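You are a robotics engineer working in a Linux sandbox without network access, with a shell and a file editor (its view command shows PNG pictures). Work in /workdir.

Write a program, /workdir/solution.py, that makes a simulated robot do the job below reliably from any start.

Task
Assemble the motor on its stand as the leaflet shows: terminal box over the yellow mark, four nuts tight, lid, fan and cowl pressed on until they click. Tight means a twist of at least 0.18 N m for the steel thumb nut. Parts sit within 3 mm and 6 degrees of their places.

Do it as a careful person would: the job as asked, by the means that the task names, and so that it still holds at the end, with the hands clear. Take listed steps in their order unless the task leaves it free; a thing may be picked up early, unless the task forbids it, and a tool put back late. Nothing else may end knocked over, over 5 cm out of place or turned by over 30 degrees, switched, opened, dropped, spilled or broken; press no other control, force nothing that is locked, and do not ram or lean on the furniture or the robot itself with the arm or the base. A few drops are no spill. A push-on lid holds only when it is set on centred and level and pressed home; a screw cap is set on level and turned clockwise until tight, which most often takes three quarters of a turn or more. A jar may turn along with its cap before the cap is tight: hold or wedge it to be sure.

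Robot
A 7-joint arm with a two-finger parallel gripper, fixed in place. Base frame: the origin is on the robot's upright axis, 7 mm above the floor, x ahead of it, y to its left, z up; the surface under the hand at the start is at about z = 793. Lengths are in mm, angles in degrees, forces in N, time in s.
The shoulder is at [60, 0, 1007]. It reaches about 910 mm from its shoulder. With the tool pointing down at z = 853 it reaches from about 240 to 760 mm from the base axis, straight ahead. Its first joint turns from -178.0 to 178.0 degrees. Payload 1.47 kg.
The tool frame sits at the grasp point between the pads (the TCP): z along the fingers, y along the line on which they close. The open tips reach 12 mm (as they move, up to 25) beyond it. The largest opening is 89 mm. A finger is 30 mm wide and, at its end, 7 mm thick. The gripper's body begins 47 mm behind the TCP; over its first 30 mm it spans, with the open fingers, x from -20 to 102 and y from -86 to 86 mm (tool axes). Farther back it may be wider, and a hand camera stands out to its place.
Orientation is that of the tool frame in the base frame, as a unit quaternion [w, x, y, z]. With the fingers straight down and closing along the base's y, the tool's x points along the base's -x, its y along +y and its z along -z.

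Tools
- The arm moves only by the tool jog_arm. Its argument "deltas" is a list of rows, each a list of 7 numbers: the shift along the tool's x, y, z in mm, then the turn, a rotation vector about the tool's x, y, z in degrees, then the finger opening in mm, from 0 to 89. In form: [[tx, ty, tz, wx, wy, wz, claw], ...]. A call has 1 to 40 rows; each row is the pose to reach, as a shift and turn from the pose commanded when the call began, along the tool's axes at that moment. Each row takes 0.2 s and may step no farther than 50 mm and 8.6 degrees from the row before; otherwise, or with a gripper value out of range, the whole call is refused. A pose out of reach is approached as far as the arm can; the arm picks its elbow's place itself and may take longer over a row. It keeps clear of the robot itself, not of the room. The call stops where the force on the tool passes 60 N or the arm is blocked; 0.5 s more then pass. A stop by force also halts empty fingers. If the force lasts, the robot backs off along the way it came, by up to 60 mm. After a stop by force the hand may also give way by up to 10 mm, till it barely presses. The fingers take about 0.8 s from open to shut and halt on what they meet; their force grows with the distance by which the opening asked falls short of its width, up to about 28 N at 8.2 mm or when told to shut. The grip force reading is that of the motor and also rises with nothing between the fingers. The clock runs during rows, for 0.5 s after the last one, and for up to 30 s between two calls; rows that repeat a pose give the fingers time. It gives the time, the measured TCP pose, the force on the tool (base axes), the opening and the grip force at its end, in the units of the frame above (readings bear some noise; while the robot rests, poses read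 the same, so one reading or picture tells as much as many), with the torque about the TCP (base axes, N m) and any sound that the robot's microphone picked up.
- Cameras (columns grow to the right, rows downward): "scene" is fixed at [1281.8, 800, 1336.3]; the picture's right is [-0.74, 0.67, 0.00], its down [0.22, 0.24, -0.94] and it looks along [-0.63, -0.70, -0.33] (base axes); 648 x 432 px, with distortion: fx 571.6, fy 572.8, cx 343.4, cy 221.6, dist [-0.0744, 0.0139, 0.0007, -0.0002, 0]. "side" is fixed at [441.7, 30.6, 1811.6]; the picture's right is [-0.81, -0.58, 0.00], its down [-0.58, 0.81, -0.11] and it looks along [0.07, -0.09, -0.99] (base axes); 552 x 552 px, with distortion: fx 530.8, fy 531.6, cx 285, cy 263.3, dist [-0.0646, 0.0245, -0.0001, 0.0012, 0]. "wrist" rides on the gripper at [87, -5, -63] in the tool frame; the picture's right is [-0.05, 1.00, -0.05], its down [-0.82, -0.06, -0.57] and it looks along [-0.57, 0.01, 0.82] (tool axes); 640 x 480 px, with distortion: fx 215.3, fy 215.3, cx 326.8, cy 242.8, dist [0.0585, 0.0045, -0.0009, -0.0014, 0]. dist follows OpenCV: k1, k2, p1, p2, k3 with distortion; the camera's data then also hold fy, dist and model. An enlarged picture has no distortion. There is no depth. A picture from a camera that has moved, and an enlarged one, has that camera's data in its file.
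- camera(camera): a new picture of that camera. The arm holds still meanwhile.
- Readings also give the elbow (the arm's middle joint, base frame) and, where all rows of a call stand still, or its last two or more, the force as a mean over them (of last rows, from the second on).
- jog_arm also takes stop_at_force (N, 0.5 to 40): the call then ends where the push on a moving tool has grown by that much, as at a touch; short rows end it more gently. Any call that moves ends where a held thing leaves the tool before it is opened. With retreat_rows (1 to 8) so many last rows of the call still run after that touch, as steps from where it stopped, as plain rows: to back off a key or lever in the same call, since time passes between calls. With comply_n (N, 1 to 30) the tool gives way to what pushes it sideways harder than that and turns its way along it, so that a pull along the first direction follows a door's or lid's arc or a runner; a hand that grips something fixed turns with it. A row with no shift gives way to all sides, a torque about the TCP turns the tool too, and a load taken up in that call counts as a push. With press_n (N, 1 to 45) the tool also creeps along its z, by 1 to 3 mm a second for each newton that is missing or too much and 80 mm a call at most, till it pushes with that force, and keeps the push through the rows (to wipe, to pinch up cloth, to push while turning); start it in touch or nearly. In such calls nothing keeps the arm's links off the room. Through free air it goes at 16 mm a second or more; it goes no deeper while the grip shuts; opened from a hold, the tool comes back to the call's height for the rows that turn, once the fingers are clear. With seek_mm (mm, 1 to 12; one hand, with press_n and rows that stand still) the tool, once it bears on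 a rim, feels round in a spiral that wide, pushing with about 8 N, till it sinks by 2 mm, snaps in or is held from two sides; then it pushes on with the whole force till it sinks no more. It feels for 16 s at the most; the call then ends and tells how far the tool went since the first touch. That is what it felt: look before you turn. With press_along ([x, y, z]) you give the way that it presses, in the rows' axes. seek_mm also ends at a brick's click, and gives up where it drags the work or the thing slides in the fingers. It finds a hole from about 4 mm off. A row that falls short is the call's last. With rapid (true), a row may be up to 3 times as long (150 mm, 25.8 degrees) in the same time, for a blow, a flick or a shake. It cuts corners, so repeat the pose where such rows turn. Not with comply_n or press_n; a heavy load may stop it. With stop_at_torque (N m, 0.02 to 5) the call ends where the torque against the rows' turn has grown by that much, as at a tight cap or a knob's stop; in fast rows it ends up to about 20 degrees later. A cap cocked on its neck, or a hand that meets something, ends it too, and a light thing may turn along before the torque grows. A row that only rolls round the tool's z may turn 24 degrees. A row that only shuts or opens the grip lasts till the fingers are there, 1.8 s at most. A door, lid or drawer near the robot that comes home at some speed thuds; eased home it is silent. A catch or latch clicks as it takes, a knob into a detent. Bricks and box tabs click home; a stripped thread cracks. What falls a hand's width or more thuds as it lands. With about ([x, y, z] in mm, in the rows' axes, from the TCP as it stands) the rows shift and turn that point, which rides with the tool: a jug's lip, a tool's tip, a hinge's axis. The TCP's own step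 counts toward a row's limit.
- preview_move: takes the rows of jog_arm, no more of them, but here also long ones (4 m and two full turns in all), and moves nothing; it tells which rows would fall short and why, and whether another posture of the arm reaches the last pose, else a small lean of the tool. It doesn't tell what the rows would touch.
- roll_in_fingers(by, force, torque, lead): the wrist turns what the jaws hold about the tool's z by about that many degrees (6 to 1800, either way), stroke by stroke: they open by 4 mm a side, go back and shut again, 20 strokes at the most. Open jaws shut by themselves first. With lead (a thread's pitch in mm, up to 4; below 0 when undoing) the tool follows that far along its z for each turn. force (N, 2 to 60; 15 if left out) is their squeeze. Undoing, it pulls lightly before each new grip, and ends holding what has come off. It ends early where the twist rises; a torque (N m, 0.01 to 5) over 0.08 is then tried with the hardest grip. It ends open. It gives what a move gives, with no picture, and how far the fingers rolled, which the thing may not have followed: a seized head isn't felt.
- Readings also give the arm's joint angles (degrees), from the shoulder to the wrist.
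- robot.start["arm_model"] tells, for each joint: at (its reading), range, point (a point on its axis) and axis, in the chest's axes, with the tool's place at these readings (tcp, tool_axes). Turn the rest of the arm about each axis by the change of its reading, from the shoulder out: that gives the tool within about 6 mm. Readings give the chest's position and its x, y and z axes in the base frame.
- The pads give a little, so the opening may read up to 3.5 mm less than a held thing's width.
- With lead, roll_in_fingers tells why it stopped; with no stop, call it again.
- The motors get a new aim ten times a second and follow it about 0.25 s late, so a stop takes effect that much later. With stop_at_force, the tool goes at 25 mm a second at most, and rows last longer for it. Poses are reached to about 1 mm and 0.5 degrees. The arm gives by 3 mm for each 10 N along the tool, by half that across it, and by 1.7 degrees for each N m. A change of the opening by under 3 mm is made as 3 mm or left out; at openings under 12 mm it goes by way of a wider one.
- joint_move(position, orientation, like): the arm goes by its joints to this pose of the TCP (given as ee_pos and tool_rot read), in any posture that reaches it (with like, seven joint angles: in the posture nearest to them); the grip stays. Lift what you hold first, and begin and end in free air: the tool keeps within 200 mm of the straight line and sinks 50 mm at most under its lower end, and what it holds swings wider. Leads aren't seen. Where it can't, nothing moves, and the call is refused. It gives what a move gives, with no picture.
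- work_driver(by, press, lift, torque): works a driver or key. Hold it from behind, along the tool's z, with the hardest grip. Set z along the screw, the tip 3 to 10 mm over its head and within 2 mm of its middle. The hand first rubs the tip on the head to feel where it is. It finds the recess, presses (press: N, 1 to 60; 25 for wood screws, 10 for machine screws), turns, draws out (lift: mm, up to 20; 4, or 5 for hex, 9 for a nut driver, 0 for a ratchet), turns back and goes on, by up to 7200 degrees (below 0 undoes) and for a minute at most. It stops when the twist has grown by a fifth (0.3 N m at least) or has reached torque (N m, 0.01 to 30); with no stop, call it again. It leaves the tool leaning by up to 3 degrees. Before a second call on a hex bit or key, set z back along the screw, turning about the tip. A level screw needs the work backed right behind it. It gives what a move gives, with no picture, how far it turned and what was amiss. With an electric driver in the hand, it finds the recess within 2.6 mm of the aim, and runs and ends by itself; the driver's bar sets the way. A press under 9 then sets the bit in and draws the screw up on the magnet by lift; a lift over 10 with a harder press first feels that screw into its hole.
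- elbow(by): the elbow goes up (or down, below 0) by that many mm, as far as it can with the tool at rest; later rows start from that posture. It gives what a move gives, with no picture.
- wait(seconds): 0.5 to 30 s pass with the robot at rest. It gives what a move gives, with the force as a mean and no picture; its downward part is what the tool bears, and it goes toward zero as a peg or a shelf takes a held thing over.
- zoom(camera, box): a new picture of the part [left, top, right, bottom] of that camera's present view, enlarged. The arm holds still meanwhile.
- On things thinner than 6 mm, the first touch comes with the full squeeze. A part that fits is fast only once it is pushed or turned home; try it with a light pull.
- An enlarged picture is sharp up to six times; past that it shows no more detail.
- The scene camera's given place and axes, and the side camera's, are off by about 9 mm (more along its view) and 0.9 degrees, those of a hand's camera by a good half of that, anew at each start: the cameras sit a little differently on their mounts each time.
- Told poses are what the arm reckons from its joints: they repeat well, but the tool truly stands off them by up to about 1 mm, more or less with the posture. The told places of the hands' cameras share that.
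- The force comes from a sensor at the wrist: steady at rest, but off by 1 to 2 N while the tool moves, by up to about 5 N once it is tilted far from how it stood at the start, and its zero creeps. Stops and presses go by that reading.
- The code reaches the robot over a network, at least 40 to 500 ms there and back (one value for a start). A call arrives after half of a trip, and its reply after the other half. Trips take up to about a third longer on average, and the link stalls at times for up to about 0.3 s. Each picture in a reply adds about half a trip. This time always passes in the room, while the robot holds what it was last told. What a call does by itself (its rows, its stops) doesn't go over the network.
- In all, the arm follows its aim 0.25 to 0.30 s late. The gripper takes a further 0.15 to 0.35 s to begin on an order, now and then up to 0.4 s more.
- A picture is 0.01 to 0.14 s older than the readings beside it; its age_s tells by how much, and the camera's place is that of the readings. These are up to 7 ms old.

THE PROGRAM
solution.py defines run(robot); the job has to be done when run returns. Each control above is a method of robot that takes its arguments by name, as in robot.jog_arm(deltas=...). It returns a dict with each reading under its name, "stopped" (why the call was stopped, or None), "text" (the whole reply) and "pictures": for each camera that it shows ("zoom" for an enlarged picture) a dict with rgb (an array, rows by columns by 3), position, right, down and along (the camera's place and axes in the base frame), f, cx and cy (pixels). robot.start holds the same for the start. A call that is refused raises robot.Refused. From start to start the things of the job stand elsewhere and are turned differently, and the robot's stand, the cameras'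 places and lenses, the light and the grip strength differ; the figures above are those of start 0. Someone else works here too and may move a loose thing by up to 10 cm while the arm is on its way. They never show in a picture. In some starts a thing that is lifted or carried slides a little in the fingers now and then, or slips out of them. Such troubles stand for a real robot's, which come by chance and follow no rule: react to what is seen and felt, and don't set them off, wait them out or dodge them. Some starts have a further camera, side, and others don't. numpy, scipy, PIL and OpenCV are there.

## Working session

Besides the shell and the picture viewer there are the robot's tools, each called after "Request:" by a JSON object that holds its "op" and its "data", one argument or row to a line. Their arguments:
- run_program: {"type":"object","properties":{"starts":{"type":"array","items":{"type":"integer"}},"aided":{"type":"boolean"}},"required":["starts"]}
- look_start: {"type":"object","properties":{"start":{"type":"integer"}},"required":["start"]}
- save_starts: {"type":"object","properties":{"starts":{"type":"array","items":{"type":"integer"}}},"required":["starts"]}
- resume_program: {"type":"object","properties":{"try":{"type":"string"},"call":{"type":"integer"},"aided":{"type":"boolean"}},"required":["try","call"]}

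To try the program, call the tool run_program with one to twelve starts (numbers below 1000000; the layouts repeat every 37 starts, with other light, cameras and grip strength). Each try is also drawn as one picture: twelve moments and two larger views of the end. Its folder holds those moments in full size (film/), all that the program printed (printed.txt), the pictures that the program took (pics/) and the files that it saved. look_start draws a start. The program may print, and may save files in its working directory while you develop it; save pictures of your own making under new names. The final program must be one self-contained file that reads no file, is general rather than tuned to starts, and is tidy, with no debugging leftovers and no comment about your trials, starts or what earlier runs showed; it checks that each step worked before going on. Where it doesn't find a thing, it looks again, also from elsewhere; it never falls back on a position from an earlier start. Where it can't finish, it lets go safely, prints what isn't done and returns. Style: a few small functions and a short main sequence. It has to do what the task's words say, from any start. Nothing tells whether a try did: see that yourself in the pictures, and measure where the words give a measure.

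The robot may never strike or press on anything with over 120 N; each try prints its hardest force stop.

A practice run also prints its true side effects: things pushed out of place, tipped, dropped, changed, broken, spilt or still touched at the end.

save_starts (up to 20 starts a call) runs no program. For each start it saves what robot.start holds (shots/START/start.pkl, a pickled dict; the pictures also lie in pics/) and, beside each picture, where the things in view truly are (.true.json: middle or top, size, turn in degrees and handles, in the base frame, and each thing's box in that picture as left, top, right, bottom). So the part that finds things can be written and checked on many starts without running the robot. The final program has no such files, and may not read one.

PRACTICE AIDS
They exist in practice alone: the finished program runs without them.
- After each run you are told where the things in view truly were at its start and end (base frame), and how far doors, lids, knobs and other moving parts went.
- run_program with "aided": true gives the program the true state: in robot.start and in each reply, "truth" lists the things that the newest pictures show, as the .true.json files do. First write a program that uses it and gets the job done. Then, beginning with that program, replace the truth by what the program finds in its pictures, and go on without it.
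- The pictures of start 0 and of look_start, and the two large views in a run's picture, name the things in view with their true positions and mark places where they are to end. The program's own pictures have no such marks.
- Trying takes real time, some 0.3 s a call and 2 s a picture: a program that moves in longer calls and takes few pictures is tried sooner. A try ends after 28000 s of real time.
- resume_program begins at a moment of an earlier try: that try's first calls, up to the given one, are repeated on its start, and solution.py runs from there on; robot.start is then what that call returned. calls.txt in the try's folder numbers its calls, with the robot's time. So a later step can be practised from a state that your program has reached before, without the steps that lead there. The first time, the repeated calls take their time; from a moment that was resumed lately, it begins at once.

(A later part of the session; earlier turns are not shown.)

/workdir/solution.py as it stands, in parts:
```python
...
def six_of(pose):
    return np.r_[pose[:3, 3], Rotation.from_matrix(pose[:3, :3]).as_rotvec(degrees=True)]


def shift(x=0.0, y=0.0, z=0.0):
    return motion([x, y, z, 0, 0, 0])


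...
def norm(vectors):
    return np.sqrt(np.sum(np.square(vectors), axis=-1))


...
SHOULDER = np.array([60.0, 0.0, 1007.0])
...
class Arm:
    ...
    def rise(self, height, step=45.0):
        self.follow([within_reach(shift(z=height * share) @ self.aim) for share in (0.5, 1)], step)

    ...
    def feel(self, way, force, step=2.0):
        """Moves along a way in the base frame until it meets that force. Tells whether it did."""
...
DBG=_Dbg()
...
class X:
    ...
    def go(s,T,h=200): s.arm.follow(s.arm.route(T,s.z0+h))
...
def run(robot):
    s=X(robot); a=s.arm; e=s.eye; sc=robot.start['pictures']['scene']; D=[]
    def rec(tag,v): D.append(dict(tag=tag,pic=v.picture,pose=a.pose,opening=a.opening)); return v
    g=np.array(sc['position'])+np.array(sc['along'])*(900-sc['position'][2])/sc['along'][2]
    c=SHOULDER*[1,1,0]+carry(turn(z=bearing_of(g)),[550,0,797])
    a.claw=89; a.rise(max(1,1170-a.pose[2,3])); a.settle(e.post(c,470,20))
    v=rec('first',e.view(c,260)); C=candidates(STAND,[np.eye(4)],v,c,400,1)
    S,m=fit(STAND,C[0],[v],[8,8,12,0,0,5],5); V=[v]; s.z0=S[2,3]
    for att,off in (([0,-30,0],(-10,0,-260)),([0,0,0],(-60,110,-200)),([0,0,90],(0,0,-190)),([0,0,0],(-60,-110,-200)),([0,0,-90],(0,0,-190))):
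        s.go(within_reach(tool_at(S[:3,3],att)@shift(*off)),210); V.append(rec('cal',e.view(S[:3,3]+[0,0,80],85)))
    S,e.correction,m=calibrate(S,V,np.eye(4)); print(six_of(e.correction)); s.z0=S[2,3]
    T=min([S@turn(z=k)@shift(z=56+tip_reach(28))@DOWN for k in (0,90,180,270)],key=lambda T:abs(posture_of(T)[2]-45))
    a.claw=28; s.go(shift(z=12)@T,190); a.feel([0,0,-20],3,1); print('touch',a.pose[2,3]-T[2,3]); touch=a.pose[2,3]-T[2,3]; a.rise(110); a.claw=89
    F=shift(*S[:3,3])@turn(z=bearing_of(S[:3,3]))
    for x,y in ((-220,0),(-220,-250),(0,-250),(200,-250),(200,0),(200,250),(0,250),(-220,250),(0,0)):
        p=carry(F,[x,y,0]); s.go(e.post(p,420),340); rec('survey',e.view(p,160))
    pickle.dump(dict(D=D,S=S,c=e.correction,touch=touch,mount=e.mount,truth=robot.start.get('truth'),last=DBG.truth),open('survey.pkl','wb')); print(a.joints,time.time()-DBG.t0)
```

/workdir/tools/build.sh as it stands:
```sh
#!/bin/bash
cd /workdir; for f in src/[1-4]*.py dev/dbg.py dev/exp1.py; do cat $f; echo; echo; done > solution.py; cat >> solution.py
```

View /workdir/tmp/m.png

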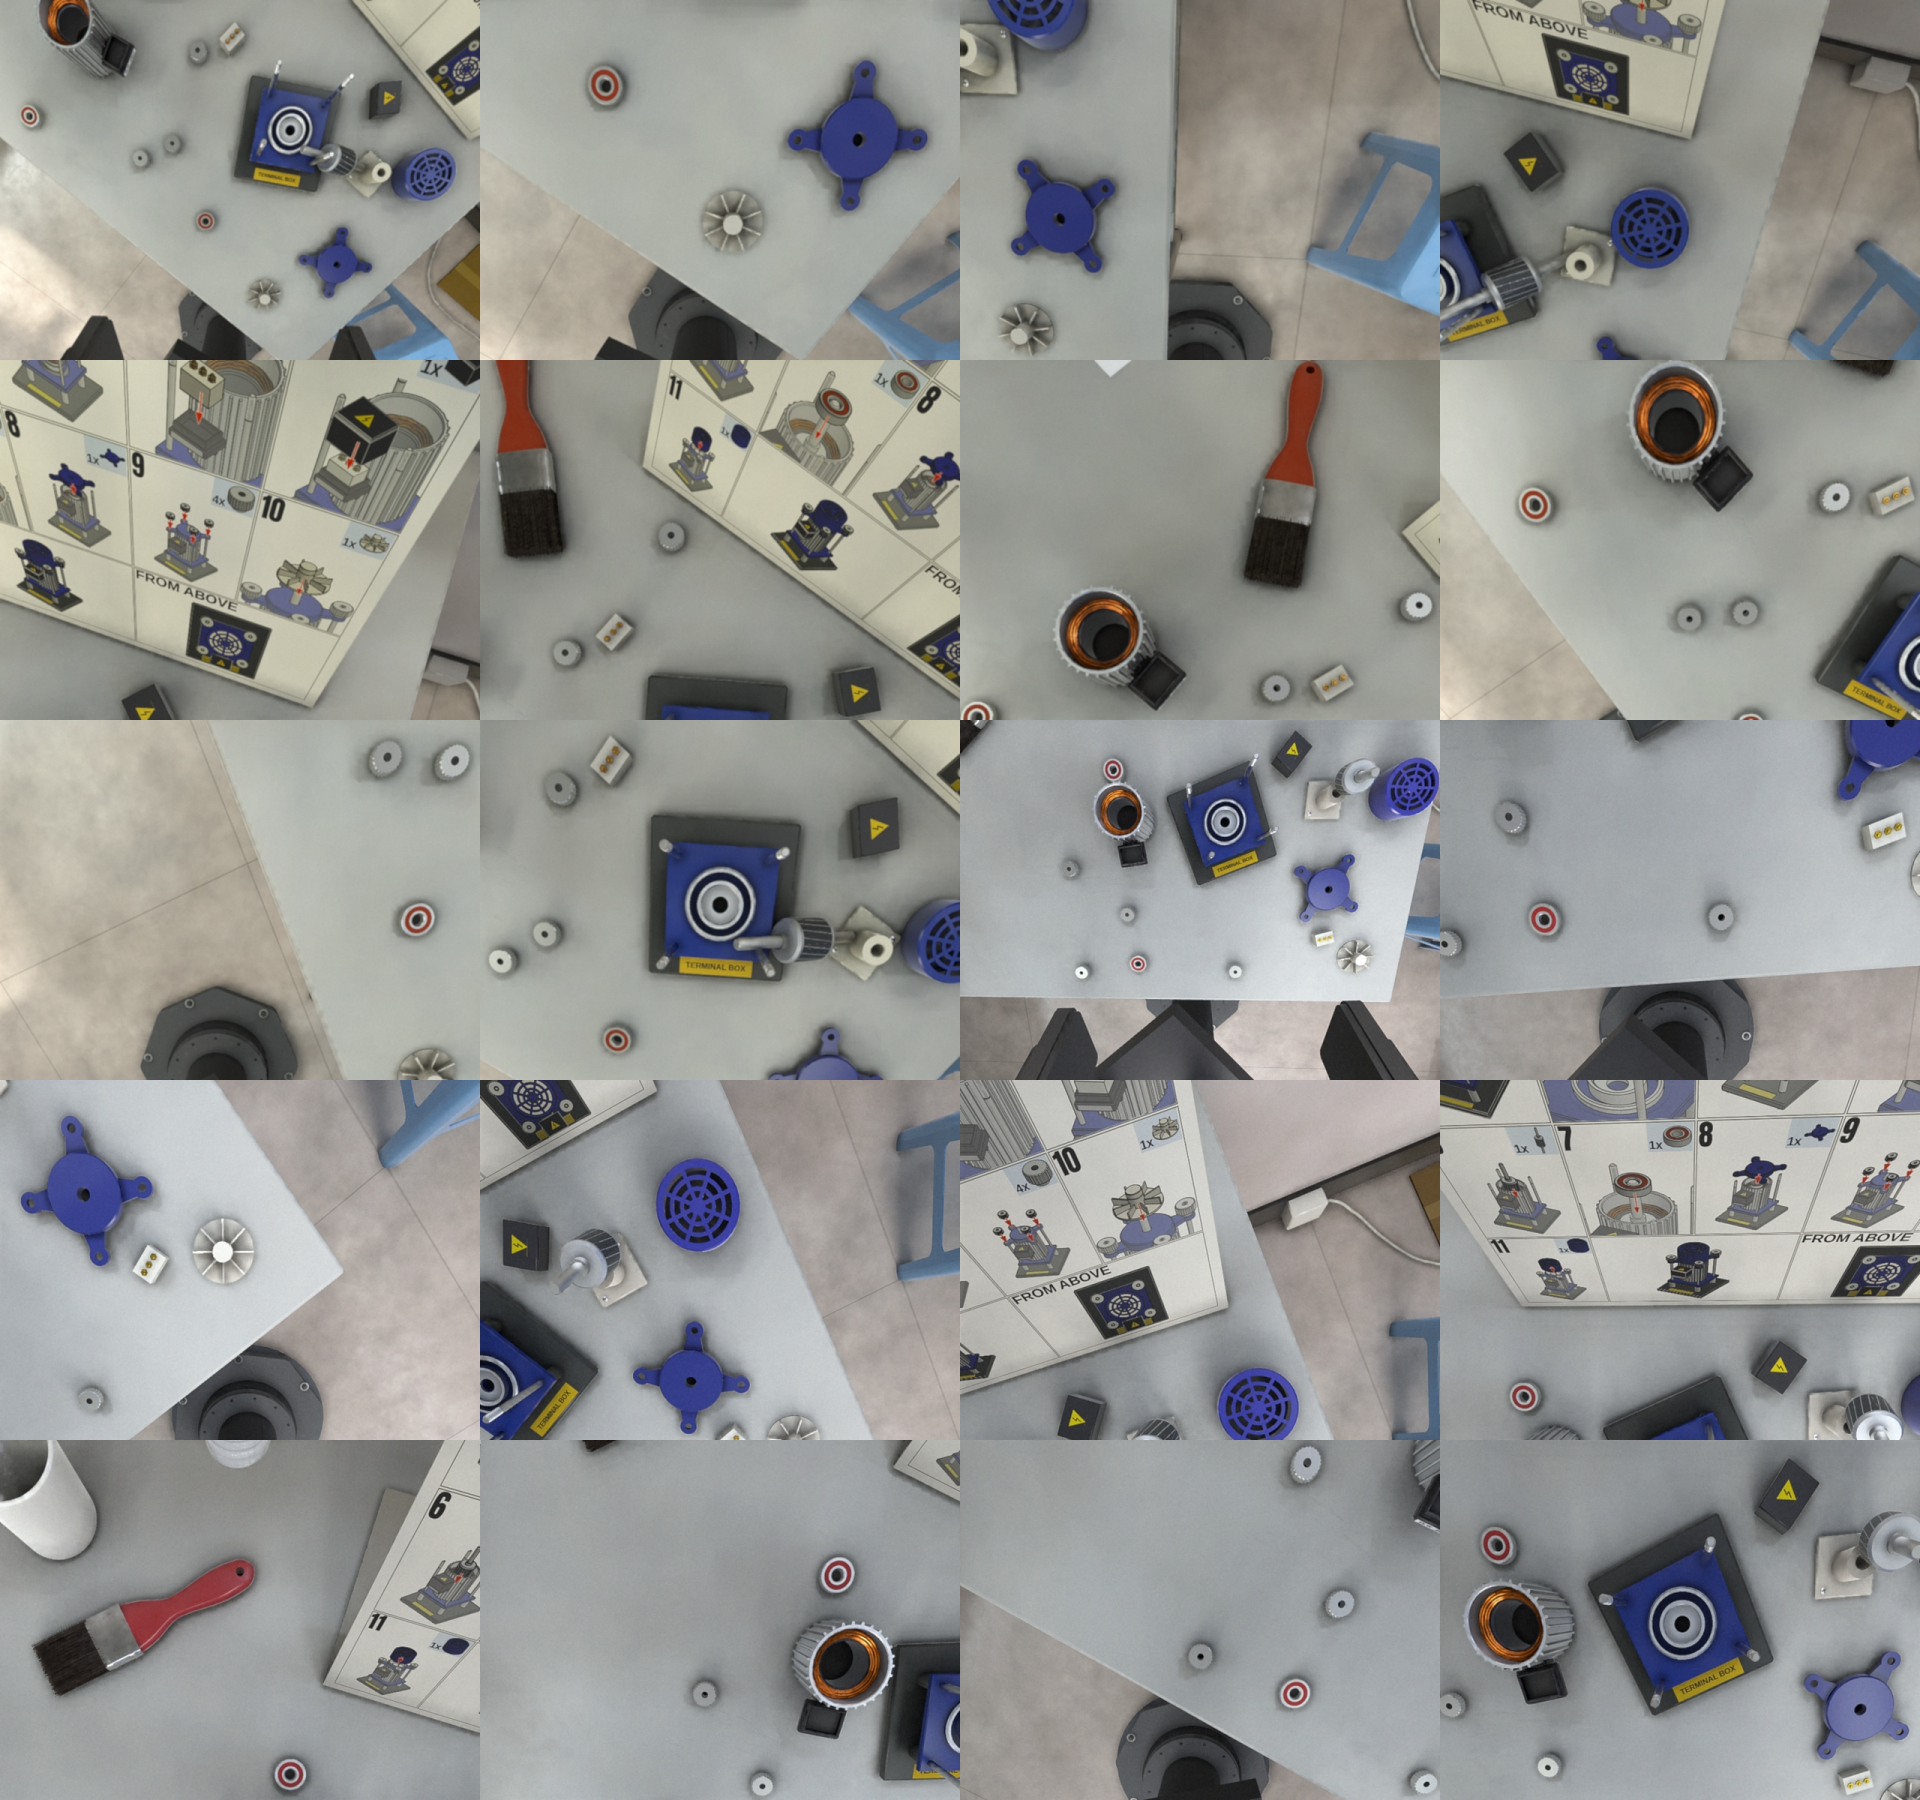

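```bash
cd /workdir && python3 - <<'EOF'
s=open('solution.py').read()
s=s.replace("a.claw=28; s.go(shift(z=12)@T,190); a.feel([0,0,-20],3,1); print('touch',a.pose[2,3]-T[2,3]); touch=a.pose[2,3]-T[2,3]; a.rise(110); a.claw=89","touch=0")
s=s.replace("print(a.joints,time.time()-DBG.t0)","print(norm((S[:3,3]-SHOULDER)[:2]).round(),round(m,2),round(time.time()-DBG.t0))").replace("print(six_of(e.correction)); ","").replace("    s=X(robot); a=s.arm; e=s.eye;","    DBG.quiet=1; s=X(robot); a=s.arm; e=s.eye;")
open('solution.py','w').write(s)
EOF
cp solution.py dev/survey_sol.py
```

```text
(no output)
```

Request:
{"op": "run_program", "data": {
  "starts": [6,7,14,16,17,21,22,25,27,30,32,35],
  "aided": true
}}

```text
start 6: the program ran to its end; ended at 47 s after 32 calls; force stops 0; side effects: none; picture: runs/016_start6/film.png
truly, at the start (base frame, mm): ball bearing middle [388.0, 284.0, 811.0], turned -36.0 degrees; ball bearing middle [698.0, 295.0, 811.0], turned 101.0 degrees; stator middle [656.0, 466.0, 846.0], turned -178.0 degrees; rotor middle [683.0, 120.0, 825.0], turned -147.0 degrees; end shield middle [461.0, 61.0, 816.0], turned 140.0 degrees; terminal board middle [438.0, 383.0, 817.0], turned -130.0 degrees; steel thumb nut middle [504.0, 432.0, 814.0], turned 121.0 degrees; steel thumb nut middle [723.0, 234.0, 814.0], turned -149.0 degrees; steel thumb nut middle [378.0, 403.0, 814.0], turned -161.0 degrees; steel thumb nut middle [395.0, 218.0, 814.0], turned -143.0 degrees; terminal box lid middle [510.0, 511.0, 819.0], turned -160.0 degrees; cooling fan middle [296.0, 102.0, 818.0], turned 166.0 degrees; fan cowl middle [615.0, 51.0, 826.0], turned -103.0 degrees
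truly, at the end (base frame, mm): ball bearing middle [388.0, 284.0, 811.0], turned -36.0 degrees; ball bearing middle [698.0, 295.0, 811.0], turned 101.0 degrees; stator middle [656.0, 466.0, 846.0], turned -178.0 degrees; rotor middle [683.0, 120.0, 825.0], turned -147.0 degrees; end shield middle [461.0, 61.0, 816.0], turned 140.0 degrees; terminal board middle [438.0, 383.0, 817.0], turned -130.0 degrees; steel thumb nut middle [504.0, 432.0, 814.0], turned 121.0 degrees; steel thumb nut middle [723.0, 234.0, 814.0], turned -149.0 degrees; steel thumb nut middle [378.0, 403.0, 814.0], turned -161.0 degrees; steel thumb nut middle [395.0, 218.0, 814.0], turned -143.0 degrees; terminal box lid middle [510.0, 511.0, 819.0], turned -160.0 degrees; cooling fan middle [296.0, 102.0, 818.0], turned 166.0 degrees; fan cowl middle [615.0, 51.0, 826.0], turned -103.0 degrees; motor stand middle [574.0, 321.0, 878.0], turned -121.0 degrees; leaflet middle [872.0, 186.0, 939.0], turned -103.0 degrees
606.0 0.45 41

start 7: the program ran to its end; ended at 52 s after 32 calls; force stops 0; side effects: none; picture: runs/016_start7/film.png
truly, at the start (base frame, mm): ball bearing middle [473.0, 442.0, 808.0], turned -91.0 degrees; ball bearing middle [410.0, 371.0, 808.0], turned -29.0 degrees; stator middle [658.0, 504.0, 844.0], turned -47.0 degrees; rotor middle [418.0, 89.0, 822.0], turned -12.0 degrees; end shield middle [549.0, 159.0, 813.0], turned 79.0 degrees; terminal board middle [438.0, 287.0, 814.0], turned -6.0 degrees; steel thumb nut middle [731.0, 179.0, 812.0], turned -100.0 degrees; steel thumb nut middle [499.0, 594.0, 812.0], turned -166.0 degrees; steel thumb nut middle [440.0, 222.0, 812.0], turned 47.0 degrees; steel thumb nut middle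 [762.0, 299.0, 812.0], turned 170.0 degrees; terminal box lid middle [510.0, 516.0, 817.0], turned 176.0 degrees; cooling fan middle [356.0, 113.0, 816.0], turned 61.0 degrees; fan cowl middle [667.0, 50.0, 823.0], turned -89.0 degrees
truly, at the end (base frame, mm): ball bearing middle [473.0, 442.0, 808.0], turned -91.0 degrees; ball bearing middle [410.0, 371.0, 808.0], turned -29.0 degrees; stator middle [658.0, 504.0, 844.0], turned -47.0 degrees; rotor middle [418.0, 89.0, 822.0], turned -12.0 degrees; end shield middle [549.0, 159.0, 813.0], turned 79.0 degrees; terminal board middle [438.0, 287.0, 814.0], turned -6.0 degrees; steel thumb nut middle [731.0, 179.0, 812.0], turned -100.0 degrees; steel thumb nut middle [499.0, 594.0, 812.0], turned -166.0 degrees; steel thumb nut middle [440.0, 222.0, 812.0], turned 47.0 degrees; steel thumb nut middle [762.0, 299.0, 812.0], turned 170.0 degrees; terminal box lid middle [510.0, 516.0, 817.0], turned 176.0 degrees; cooling fan middle [356.0, 113.0, 816.0], turned 61.0 degrees; fan cowl middle [667.0, 50.0, 823.0], turned -89.0 degrees; motor stand middle [618.0, 333.0, 876.0], turned -117.0 degrees; leaflet middle [919.0, 189.0, 936.0], turned -114.0 degrees
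650.0 0.58 50

start 14: the program ran to its end; ended at 54 s after 32 calls; force stops 0; side effects: none; picture: runs/016_start14/film.png
truly, at the start (base frame, mm): ball bearing middle [550.0, 559.0, 807.0], turned 178.0 degrees; ball bearing middle [409.0, 546.0, 807.0], turned -180.0 degrees; stator middle [513.0, 467.0, 842.0], turned -6.0 degrees; rotor middle [683.0, 225.0, 821.0], turned -156.0 degrees; end shield middle [406.0, 123.0, 812.0], turned 6.0 degrees; terminal board middle [372.0, 343.0, 813.0], turned 24.0 degrees; steel thumb nut middle [329.0, 302.0, 810.0], turned 12.0 degrees; steel thumb nut middle [355.0, 250.0, 810.0], turned 138.0 degrees; steel thumb nut middle [396.0, 463.0, 810.0], turned 162.0 degrees; steel thumb nut middle [360.0, 554.0, 810.0], turned -12.0 degrees; terminal box lid middle [333.0, 447.0, 815.0], turned 3.0 degrees; cooling fan middle [642.0, 320.0, 814.0], turned -78.0 degrees; fan cowl middle [529.0, 70.0, 822.0], turned -98.0 degrees
truly, at the end (base frame, mm): ball bearing middle [550.0, 559.0, 807.0], turned 178.0 degrees; ball bearing middle [409.0, 546.0, 807.0], turned -180.0 degrees; stator middle [513.0, 467.0, 842.0], turned -6.0 degrees; rotor middle [683.0, 225.0, 821.0], turned -156.0 degrees; end shield middle [406.0, 123.0, 812.0], turned 6.0 degrees; terminal board middle [372.0, 343.0, 813.0], turned 24.0 degrees; steel thumb nut middle [329.0, 302.0, 810.0], turned 12.0 degrees; steel thumb nut middle [355.0, 250.0, 810.0], turned 138.0 degrees; steel thumb nut middle [396.0, 463.0, 810.0], turned 162.0 degrees; steel thumb nut middle [360.0, 554.0, 810.0], turned -12.0 degrees; terminal box lid middle [333.0, 447.0, 815.0], turned 3.0 degrees; cooling fan middle [642.0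, 320.0, 814.0], turned -78.0 degrees; fan cowl middle [529.0, 70.0, 822.0], turned -98.0 degrees; motor stand middle [506.0, 273.0, 874.0], turned -98.0 degrees; leaflet middle [804.0, 249.0, 935.0], turned -90.0 degrees
523.0 0.58 43

start 16: the program ran to its end; ended at 47 s after 32 calls; force stops 0; side effects: none; picture: runs/016_start16/film.png
truly, at the start (base frame, mm): ball bearing middle [327.0, 422.0, 796.0], turned 97.0 degrees; ball bearing middle [536.0, 424.0, 796.0], turned -84.0 degrees; stator middle [447.0, 511.0, 832.0], turned 84.0 degrees; rotor middle [606.0, 375.0, 810.0], turned 105.0 degrees; end shield middle [406.0, 113.0, 801.0], turned -71.0 degrees; terminal board middle [500.0, 146.0, 802.0], turned 131.0 degrees; steel thumb nut middle [337.0, 200.0, 800.0], turned 105.0 degrees; steel thumb nut middle [257.0, 218.0, 800.0], turned -28.0 degrees; steel thumb nut middle [454.0, 383.0, 800.0], turned -178.0 degrees; steel thumb nut middle [352.0, 349.0, 800.0], turned 23.0 degrees; terminal box lid middle [324.0, 258.0, 805.0], turned 132.0 degrees; cooling fan middle [282.0, 69.0, 804.0], turned -23.0 degrees; fan cowl middle [552.0, 33.0, 811.0], turned 175.0 degrees
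truly, at the end (base frame, mm): ball bearing middle [327.0, 422.0, 796.0], turned 97.0 degrees; ball bearing middle [536.0, 424.0, 796.0], turned -84.0 degrees; stator middle [447.0, 511.0, 832.0], turned 84.0 degrees; rotor middle [606.0, 375.0, 810.0], turned 105.0 degrees; end shield middle [406.0, 113.0, 801.0], turned -71.0 degrees; terminal board middle [500.0, 146.0, 802.0], turned 131.0 degrees; steel thumb nut middle [337.0, 200.0, 800.0], turned 105.0 degrees; steel thumb nut middle [257.0, 218.0, 800.0], turned -28.0 degrees; steel thumb nut middle [454.0, 383.0, 800.0], turned -178.0 degrees; steel thumb nut middle [352.0, 349.0, 800.0], turned 23.0 degrees; terminal box lid middle [324.0, 258.0, 805.0], turned 132.0 degrees; cooling fan middle [282.0, 69.0, 804.0], turned -23.0 degrees; fan cowl middle [552.0, 33.0, 811.0], turned 175.0 degrees; motor stand middle [457.0, 269.0, 864.0], turned -96.0 degrees; leaflet middle [762.0, 266.0, 924.0], turned -92.0 degrees
479.0 0.56 42

start 17: the program ran to its end; ended at 54 s after 32 calls; force stops 0; side effects: none; picture: runs/016_start17/film.png
truly, at the start (base frame, mm): ball bearing middle [351.0, 498.0, 796.0], turned 39.0 degrees; ball bearing middle [636.0, 323.0, 796.0], turned 24.0 degrees; stator middle [624.0, 525.0, 831.0], turned -141.0 degrees; rotor middle [466.0, 280.0, 809.0], turned 89.0 degrees; end shield middle [486.0, 129.0, 801.0], turned -156.0 degrees; terminal board middle [493.0, 487.0, 802.0], turned 98.0 degrees; steel thumb nut middle [339.0, 543.0, 799.0], turned 61.0 degrees; steel thumb nut middle [299.0, 232.0, 799.0], turned 85.0 degrees; steel thumb nut middle [342.0, 262.0, 799.0], turned -169.0 degrees; steel thumb nut middle [324.0, 417.0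, 799.0], turned -106.0 degrees; terminal box lid middle [436.0, 612.0, 804.0], turned -37.0 degrees; cooling fan middle [648.0, 157.0, 803.0], turned -58.0 degrees; fan cowl middle [341.0, 180.0, 811.0], turned 104.0 degrees
truly, at the end (base frame, mm): ball bearing middle [351.0, 498.0, 796.0], turned 39.0 degrees; ball bearing middle [636.0, 323.0, 796.0], turned 24.0 degrees; stator middle [624.0, 525.0, 831.0], turned -141.0 degrees; rotor middle [466.0, 280.0, 809.0], turned 89.0 degrees; end shield middle [486.0, 129.0, 801.0], turned -156.0 degrees; terminal board middle [493.0, 487.0, 802.0], turned 98.0 degrees; steel thumb nut middle [339.0, 543.0, 799.0], turned 61.0 degrees; steel thumb nut middle [299.0, 232.0, 799.0], turned 85.0 degrees; steel thumb nut middle [342.0, 262.0, 799.0], turned -169.0 degrees; steel thumb nut middle [324.0, 417.0, 799.0], turned -106.0 degrees; terminal box lid middle [436.0, 612.0, 804.0], turned -37.0 degrees; cooling fan middle [648.0, 157.0, 803.0], turned -58.0 degrees; fan cowl middle [341.0, 180.0, 811.0], turned 104.0 degrees; motor stand middle [460.0, 368.0, 863.0], turned -88.0 degrees
544.0 0.73 49

start 21: the program ran to its end; ended at 50 s after 32 calls; force stops 0; side effects: none; picture: runs/016_start21/film.png
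truly, at the start (base frame, mm): ball bearing middle [300.0, 535.0, 797.0], turned 103.0 degrees; ball bearing middle [389.0, 383.0, 797.0], turned 155.0 degrees; stator middle [490.0, 595.0, 833.0], turned 21.0 degrees; rotor middle [674.0, 268.0, 812.0], turned -156.0 degrees; end shield middle [427.0, 248.0, 802.0], turned -13.0 degrees; terminal board middle [438.0, 501.0, 804.0], turned 2.0 degrees; steel thumb nut middle [471.0, 164.0, 801.0], turned 162.0 degrees; steel thumb nut middle [317.0, 451.0, 801.0], turned -41.0 degrees; steel thumb nut middle [373.0, 550.0, 801.0], turned -169.0 degrees; steel thumb nut middle [333.0, 217.0, 801.0], turned 178.0 degrees; terminal box lid middle [393.0, 151.0, 806.0], turned -99.0 degrees; cooling fan middle [339.0, 293.0, 805.0], turned -164.0 degrees; fan cowl middle [587.0, 183.0, 813.0], turned -110.0 degrees
truly, at the end (base frame, mm): ball bearing middle [300.0, 535.0, 797.0], turned 103.0 degrees; ball bearing middle [389.0, 383.0, 797.0], turned 155.0 degrees; stator middle [490.0, 595.0, 833.0], turned 21.0 degrees; rotor middle [674.0, 268.0, 812.0], turned -156.0 degrees; end shield middle [427.0, 248.0, 802.0], turned -13.0 degrees; terminal board middle [438.0, 501.0, 804.0], turned 2.0 degrees; steel thumb nut middle [471.0, 164.0, 801.0], turned 162.0 degrees; steel thumb nut middle [317.0, 451.0, 801.0], turned -41.0 degrees; steel thumb nut middle [373.0, 550.0, 801.0], turned -169.0 degrees; steel thumb nut middle [333.0, 217.0, 801.0], turned 178.0 degrees; terminal box lid middle [393.0, 151.0, 806.0], turned -99.0 degrees; cooling fan middle [339.0, 293.0, 805.0], turned -164.0 degrees; fan cowl middle [587.0, 183.0, 813.0], turned -110.0 degrees; motor stand middle [533.0, 379.0, 865.0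], turned -129.0 degrees; leaflet middle [814.0, 458.0, 926.0], turned -87.0 degrees
606.0 0.84 41

start 22: the program ran to its end; ended at 62 s after 32 calls; force stops 0; side effects: none; picture: runs/016_start22/film.png
truly, at the start (base frame, mm): ball bearing middle [428.0, 551.0, 810.0], turned -23.0 degrees; ball bearing middle [589.0, 557.0, 810.0], turned 14.0 degrees; stator middle [490.0, 688.0, 846.0], turned -3.0 degrees; rotor middle [673.0, 317.0, 825.0], turned 43.0 degrees; end shield middle [462.0, 241.0, 815.0], turned 17.0 degrees; terminal board middle [666.0, 508.0, 817.0], turned 168.0 degrees; steel thumb nut middle [551.0, 172.0, 814.0], turned -41.0 degrees; steel thumb nut middle [377.0, 421.0, 814.0], turned 155.0 degrees; steel thumb nut middle [323.0, 450.0, 814.0], turned 154.0 degrees; steel thumb nut middle [317.0, 566.0, 814.0], turned -45.0 degrees; terminal box lid middle [371.0, 238.0, 819.0], turned 0.0 degrees; cooling fan middle [355.0, 644.0, 818.0], turned 84.0 degrees; fan cowl middle [709.0, 207.0, 826.0], turned 108.0 degrees
truly, at the end (base frame, mm): ball bearing middle [428.0, 551.0, 810.0], turned -23.0 degrees; ball bearing middle [589.0, 557.0, 810.0], turned 14.0 degrees; stator middle [490.0, 688.0, 846.0], turned -3.0 degrees; rotor middle [673.0, 317.0, 825.0], turned 43.0 degrees; end shield middle [462.0, 241.0, 815.0], turned 17.0 degrees; terminal board middle [666.0, 508.0, 817.0], turned 168.0 degrees; steel thumb nut middle [551.0, 172.0, 814.0], turned -41.0 degrees; steel thumb nut middle [377.0, 421.0, 814.0], turned 155.0 degrees; steel thumb nut middle [323.0, 450.0, 814.0], turned 154.0 degrees; steel thumb nut middle [317.0, 566.0, 814.0], turned -45.0 degrees; terminal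 box lid middle [371.0, 238.0, 819.0], turned 0.0 degrees; cooling fan middle [355.0, 644.0, 818.0], turned 84.0 degrees; fan cowl middle [709.0, 207.0, 826.0], turned 108.0 degrees; motor stand middle [518.0, 434.0, 878.0], turned -105.0 degrees
631.0 0.66 49

start 25: the program ran to its end; ended at 54 s after 32 calls; force stops 0; side effects: none; picture: runs/016_start25/film.png
truly, at the start (base frame, mm): ball bearing middle [2.0, 605.0, 803.0], turned -61.0 degrees; ball bearing middle [158.0, 482.0, 803.0], turned 32.0 degrees; stator middle [219.0, 601.0, 838.0], turned 94.0 degrees; rotor middle [380.0, 556.0, 817.0], turned 73.0 degrees; end shield middle [453.0, 289.0, 808.0], turned 163.0 degrees; terminal board middle [332.0, 167.0, 809.0], turned -115.0 degrees; steel thumb nut middle [365.0, 207.0, 806.0], turned -73.0 degrees; steel thumb nut middle [339.0, 254.0, 806.0], turned 76.0 degrees; steel thumb nut middle [161.0, 425.0, 806.0], turned -69.0 degrees; steel thumb nut middle [101.0, 631.0, 806.0], turned 121.0 degrees; terminal box lid middle [77.0, 401.0, 811.0], turned -118.0 degrees; cooling fan middle [539.0, 358.0, 810.0], turned 102.0 degrees; fan cowl middle [187.0, 314.0, 818.0], turned -152.0 degrees
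truly, at the end (base frame, mm): ball bearing middle [2.0, 605.0, 803.0], turned -61.0 degrees; ball bearing middle [158.0, 482.0, 803.0], turned 32.0 degrees; stator middle [219.0, 601.0, 838.0], turned 94.0 degrees; rotor middle [380.0, 556.0, 817.0], turned 73.0 degrees; end shield middle [453.0, 289.0, 808.0], turned 163.0 degrees; terminal board middle [332.0, 167.0, 809.0], turned -115.0 degrees; steel thumb nut middle [365.0, 207.0, 806.0], turned -73.0 degrees; steel thumb nut middle [339.0, 254.0, 806.0], turned 76.0 degrees; steel thumb nut middle [161.0, 425.0, 806.0], turned -69.0 degrees; steel thumb nut middle [101.0, 631.0, 806.0], turned 121.0 degrees; terminal box lid middle [77.0, 401.0, 811.0], turned -118.0 degrees; cooling fan middle [539.0, 358.0, 810.0], turned 102.0 degrees; fan cowl middle [187.0, 314.0, 818.0], turned -152.0 degrees; motor stand middle [331.0, 428.0, 870.0], turned -14.0 degrees; leaflet middle [515.0, 679.0, 931.0], turned -40.0 degrees
507.0 0.66 46

start 27: the program ran to its end; ended at 53 s after 32 calls; force stops 0; side effects: none; picture: runs/016_start27/film.png
truly, at the start (base frame, mm): ball bearing middle [274.0, 531.0, 808.0], turned 85.0 degrees; ball bearing middle [360.0, 229.0, 808.0], turned 10.0 degrees; stator middle [257.0, 431.0, 843.0], turned 8.0 degrees; rotor middle [478.0, 304.0, 822.0], turned 15.0 degrees; end shield middle [578.0, 230.0, 813.0], turned -26.0 degrees; terminal board middle [348.0, 518.0, 814.0], turned -111.0 degrees; steel thumb nut middle [140.0, 438.0, 811.0], turned -30.0 degrees; steel thumb nut middle [472.0, 238.0, 811.0], turned 69.0 degrees; steel thumb nut middle [463.0, 149.0, 811.0], turned 94.0 degrees; steel thumb nut middle [504.0, 144.0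, 811.0], turned -132.0 degrees; terminal box lid middle [331.0, 183.0, 816.0], turned 152.0 degrees; cooling fan middle [502.0, 87.0, 815.0], turned -101.0 degrees; fan cowl middle [658.0, 317.0, 823.0], turned -29.0 degrees
truly, at the end (base frame, mm): ball bearing middle [274.0, 531.0, 808.0], turned 85.0 degrees; ball bearing middle [360.0, 229.0, 808.0], turned 10.0 degrees; stator middle [257.0, 431.0, 843.0], turned 8.0 degrees; rotor middle [478.0, 304.0, 822.0], turned 15.0 degrees; end shield middle [578.0, 230.0, 813.0], turned -26.0 degrees; terminal board middle [348.0, 518.0, 814.0], turned -111.0 degrees; steel thumb nut middle [140.0, 438.0, 811.0], turned -30.0 degrees; steel thumb nut middle [472.0, 238.0, 811.0], turned 69.0 degrees; steel thumb nut middle [463.0, 149.0, 811.0], turned 94.0 degrees; steel thumb nut middle [504.0, 144.0, 811.0], turned -132.0 degrees; terminal box lid middle [331.0, 183.0, 816.0], turned 152.0 degrees; cooling fan middle [502.0, 87.0, 815.0], turned -101.0 degrees; fan cowl middle [658.0, 317.0, 823.0], turned -29.0 degrees; motor stand middle [409.0, 406.0, 875.0], turned -39.0 degrees; leaflet middle [632.0, 593.0, 936.0], turned -38.0 degrees
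536.0 0.54 50

start 30: the program ran to its end; ended at 61 s after 32 calls; force stops 0; side effects: none; picture: runs/016_start30/film.png
truly, at the start (base frame, mm): ball bearing middle [591.0, -151.0, 807.0], turned -43.0 degrees; ball bearing middle [303.0, -107.0, 807.0], turned -127.0 degrees; stator middle [468.0, -148.0, 842.0], turned 131.0 degrees; rotor middle [462.0, -516.0, 821.0], turned 120.0 degrees; end shield middle [288.0, -405.0, 812.0], turned -155.0 degrees; terminal board middle [286.0, -182.0, 813.0], turned -148.0 degrees; steel thumb nut middle [539.0, 22.0, 810.0], turned -130.0 degrees; steel thumb nut middle [352.0, -60.0, 810.0], turned 63.0 degrees; steel thumb nut middle [530.0, -357.0, 810.0], turned 133.0 degrees; steel thumb nut middle [436.0, -48.0, 810.0], turned 127.0 degrees; terminal box lid middle [220.0, -248.0, 815.0], turned 58.0 degrees; cooling fan middle [170.0, -305.0, 814.0], turned 55.0 degrees; fan cowl middle [398.0, -588.0, 822.0], turned -46.0 degrees
truly, at the end (base frame, mm): ball bearing middle [591.0, -151.0, 807.0], turned -43.0 degrees; ball bearing middle [303.0, -107.0, 807.0], turned -127.0 degrees; stator middle [468.0, -148.0, 842.0], turned 131.0 degrees; rotor middle [462.0, -516.0, 821.0], turned 120.0 degrees; end shield middle [288.0, -405.0, 812.0], turned -155.0 degrees; terminal board middle [286.0, -182.0, 813.0], turned -148.0 degrees; steel thumb nut middle [539.0, 22.0, 810.0], turned -130.0 degrees; steel thumb nut middle [352.0, -60.0, 810.0], turned 63.0 degrees; steel thumb nut middle [530.0, -357.0, 810.0], turned 133.0 degrees; steel thumb nut middle [436.0, -48.0, 810.0], turned 127.0 degrees; terminal box lid middle [220.0, -248.0, 815.0], turned 58.0 degrees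; cooling fan middle [170.0, -305.0, 814.0], turned 55.0 degrees; fan cowl middle [398.0, -588.0, 822.0], turned -46.0 degrees; motor stand middle [394.0, -274.0, 874.0], turned -111.0 degrees
431.0 0.59 47

start 32: the program ran to its end; ended at 52 s after 32 calls; force stops 0; side effects: none; picture: runs/016_start32/film.png
truly, at the start (base frame, mm): ball bearing middle [358.0, 522.0, 800.0], turned -43.0 degrees; ball bearing middle [594.0, 403.0, 800.0], turned 9.0 degrees; stator middle [190.0, 523.0, 836.0], turned -162.0 degrees; rotor middle [573.0, 433.0, 814.0], turned 115.0 degrees; end shield middle [585.0, 211.0, 805.0], turned 16.0 degrees; terminal board middle [425.0, 121.0, 806.0], turned 147.0 degrees; steel thumb nut middle [529.0, 95.0, 804.0], turned -9.0 degrees; steel thumb nut middle [471.0, 553.0, 804.0], turned -157.0 degrees; steel thumb nut middle [308.0, 272.0, 804.0], turned 164.0 degrees; steel thumb nut middle [494.0, 164.0, 804.0], turned -51.0 degrees; terminal box lid middle [298.0, 416.0, 809.0], turned -85.0 degrees; cooling fan middle [266.0, 329.0, 808.0], turned -88.0 degrees; fan cowl middle [675.0, 300.0, 815.0], turned -142.0 degrees
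truly, at the end (base frame, mm): ball bearing middle [358.0, 522.0, 800.0], turned -43.0 degrees; ball bearing middle [594.0, 403.0, 800.0], turned 9.0 degrees; stator middle [190.0, 523.0, 836.0], turned -162.0 degrees; rotor middle [573.0, 433.0, 814.0], turned 115.0 degrees; end shield middle [585.0, 211.0, 805.0], turned 16.0 degrees; terminal board middle [425.0, 121.0, 806.0], turned 147.0 degrees; steel thumb nut middle [529.0, 95.0, 804.0], turned -9.0 degrees; steel thumb nut middle [471.0, 553.0, 804.0], turned -157.0 degrees; steel thumb nut middle [308.0, 272.0, 804.0], turned 164.0 degrees; steel thumb nut middle [494.0, 164.0, 804.0], turned -51.0 degrees; terminal box lid middle [298.0, 416.0, 809.0], turned -85.0 degrees; cooling fan middle [266.0, 329.0, 808.0], turned -88.0 degrees; fan cowl middle [675.0, 300.0, 815.0], turned -142.0 degrees; motor stand middle [431.0, 351.0, 868.0], turned -14.0 degrees; leaflet middle [691.0, 540.0, 928.0], turned -51.0 degrees
510.0 0.42 45

start 35: the program ran to its end; ended at 53 s after 32 calls; force stops 0; side effects: none; picture: runs/016_start35/film.png
truly, at the start (base frame, mm): ball bearing middle [584.0, 352.0, 812.0], turned 143.0 degrees; ball bearing middle [334.0, 405.0, 812.0], turned -92.0 degrees; stator middle [527.0, 478.0, 848.0], turned -33.0 degrees; rotor middle [593.0, 225.0, 826.0], turned 107.0 degrees; end shield middle [469.0, 70.0, 817.0], turned -98.0 degrees; terminal board middle [270.0, 327.0, 818.0], turned -96.0 degrees; steel thumb nut middle [367.0, 220.0, 816.0], turned -2.0 degrees; steel thumb nut middle [292.0, 233.0, 816.0], turned -162.0 degrees; steel thumb nut middle [303.0, 148.0, 816.0], turned 21.0 degrees; steel thumb nut middle [353.0,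 486.0, 816.0], turned -131.0 degrees; terminal box lid middle [355.0, -31.0, 821.0], turned -10.0 degrees; cooling fan middle [325.0, 73.0, 820.0], turned -112.0 degrees; fan cowl middle [564.0, 24.0, 827.0], turned -160.0 degrees
truly, at the end (base frame, mm): ball bearing middle [584.0, 352.0, 812.0], turned 143.0 degrees; ball bearing middle [334.0, 405.0, 812.0], turned -92.0 degrees; stator middle [527.0, 478.0, 848.0], turned -33.0 degrees; rotor middle [593.0, 225.0, 826.0], turned 107.0 degrees; end shield middle [469.0, 70.0, 817.0], turned -98.0 degrees; terminal board middle [270.0, 327.0, 818.0], turned -96.0 degrees; steel thumb nut middle [367.0, 220.0, 816.0], turned -2.0 degrees; steel thumb nut middle [292.0, 233.0, 816.0], turned -162.0 degrees; steel thumb nut middle [303.0, 148.0, 816.0], turned 21.0 degrees; steel thumb nut middle [353.0, 486.0, 816.0], turned -131.0 degrees; terminal box lid middle [355.0, -31.0, 821.0], turned -10.0 degrees; cooling fan middle [325.0, 73.0, 820.0], turned -112.0 degrees; fan cowl middle [564.0, 24.0, 827.0], turned -160.0 degrees; motor stand middle [474.0, 271.0, 880.0], turned -86.0 degrees; leaflet middle [773.0, 297.0, 940.0], turned -81.0 degrees
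495.0 0.51 48
```

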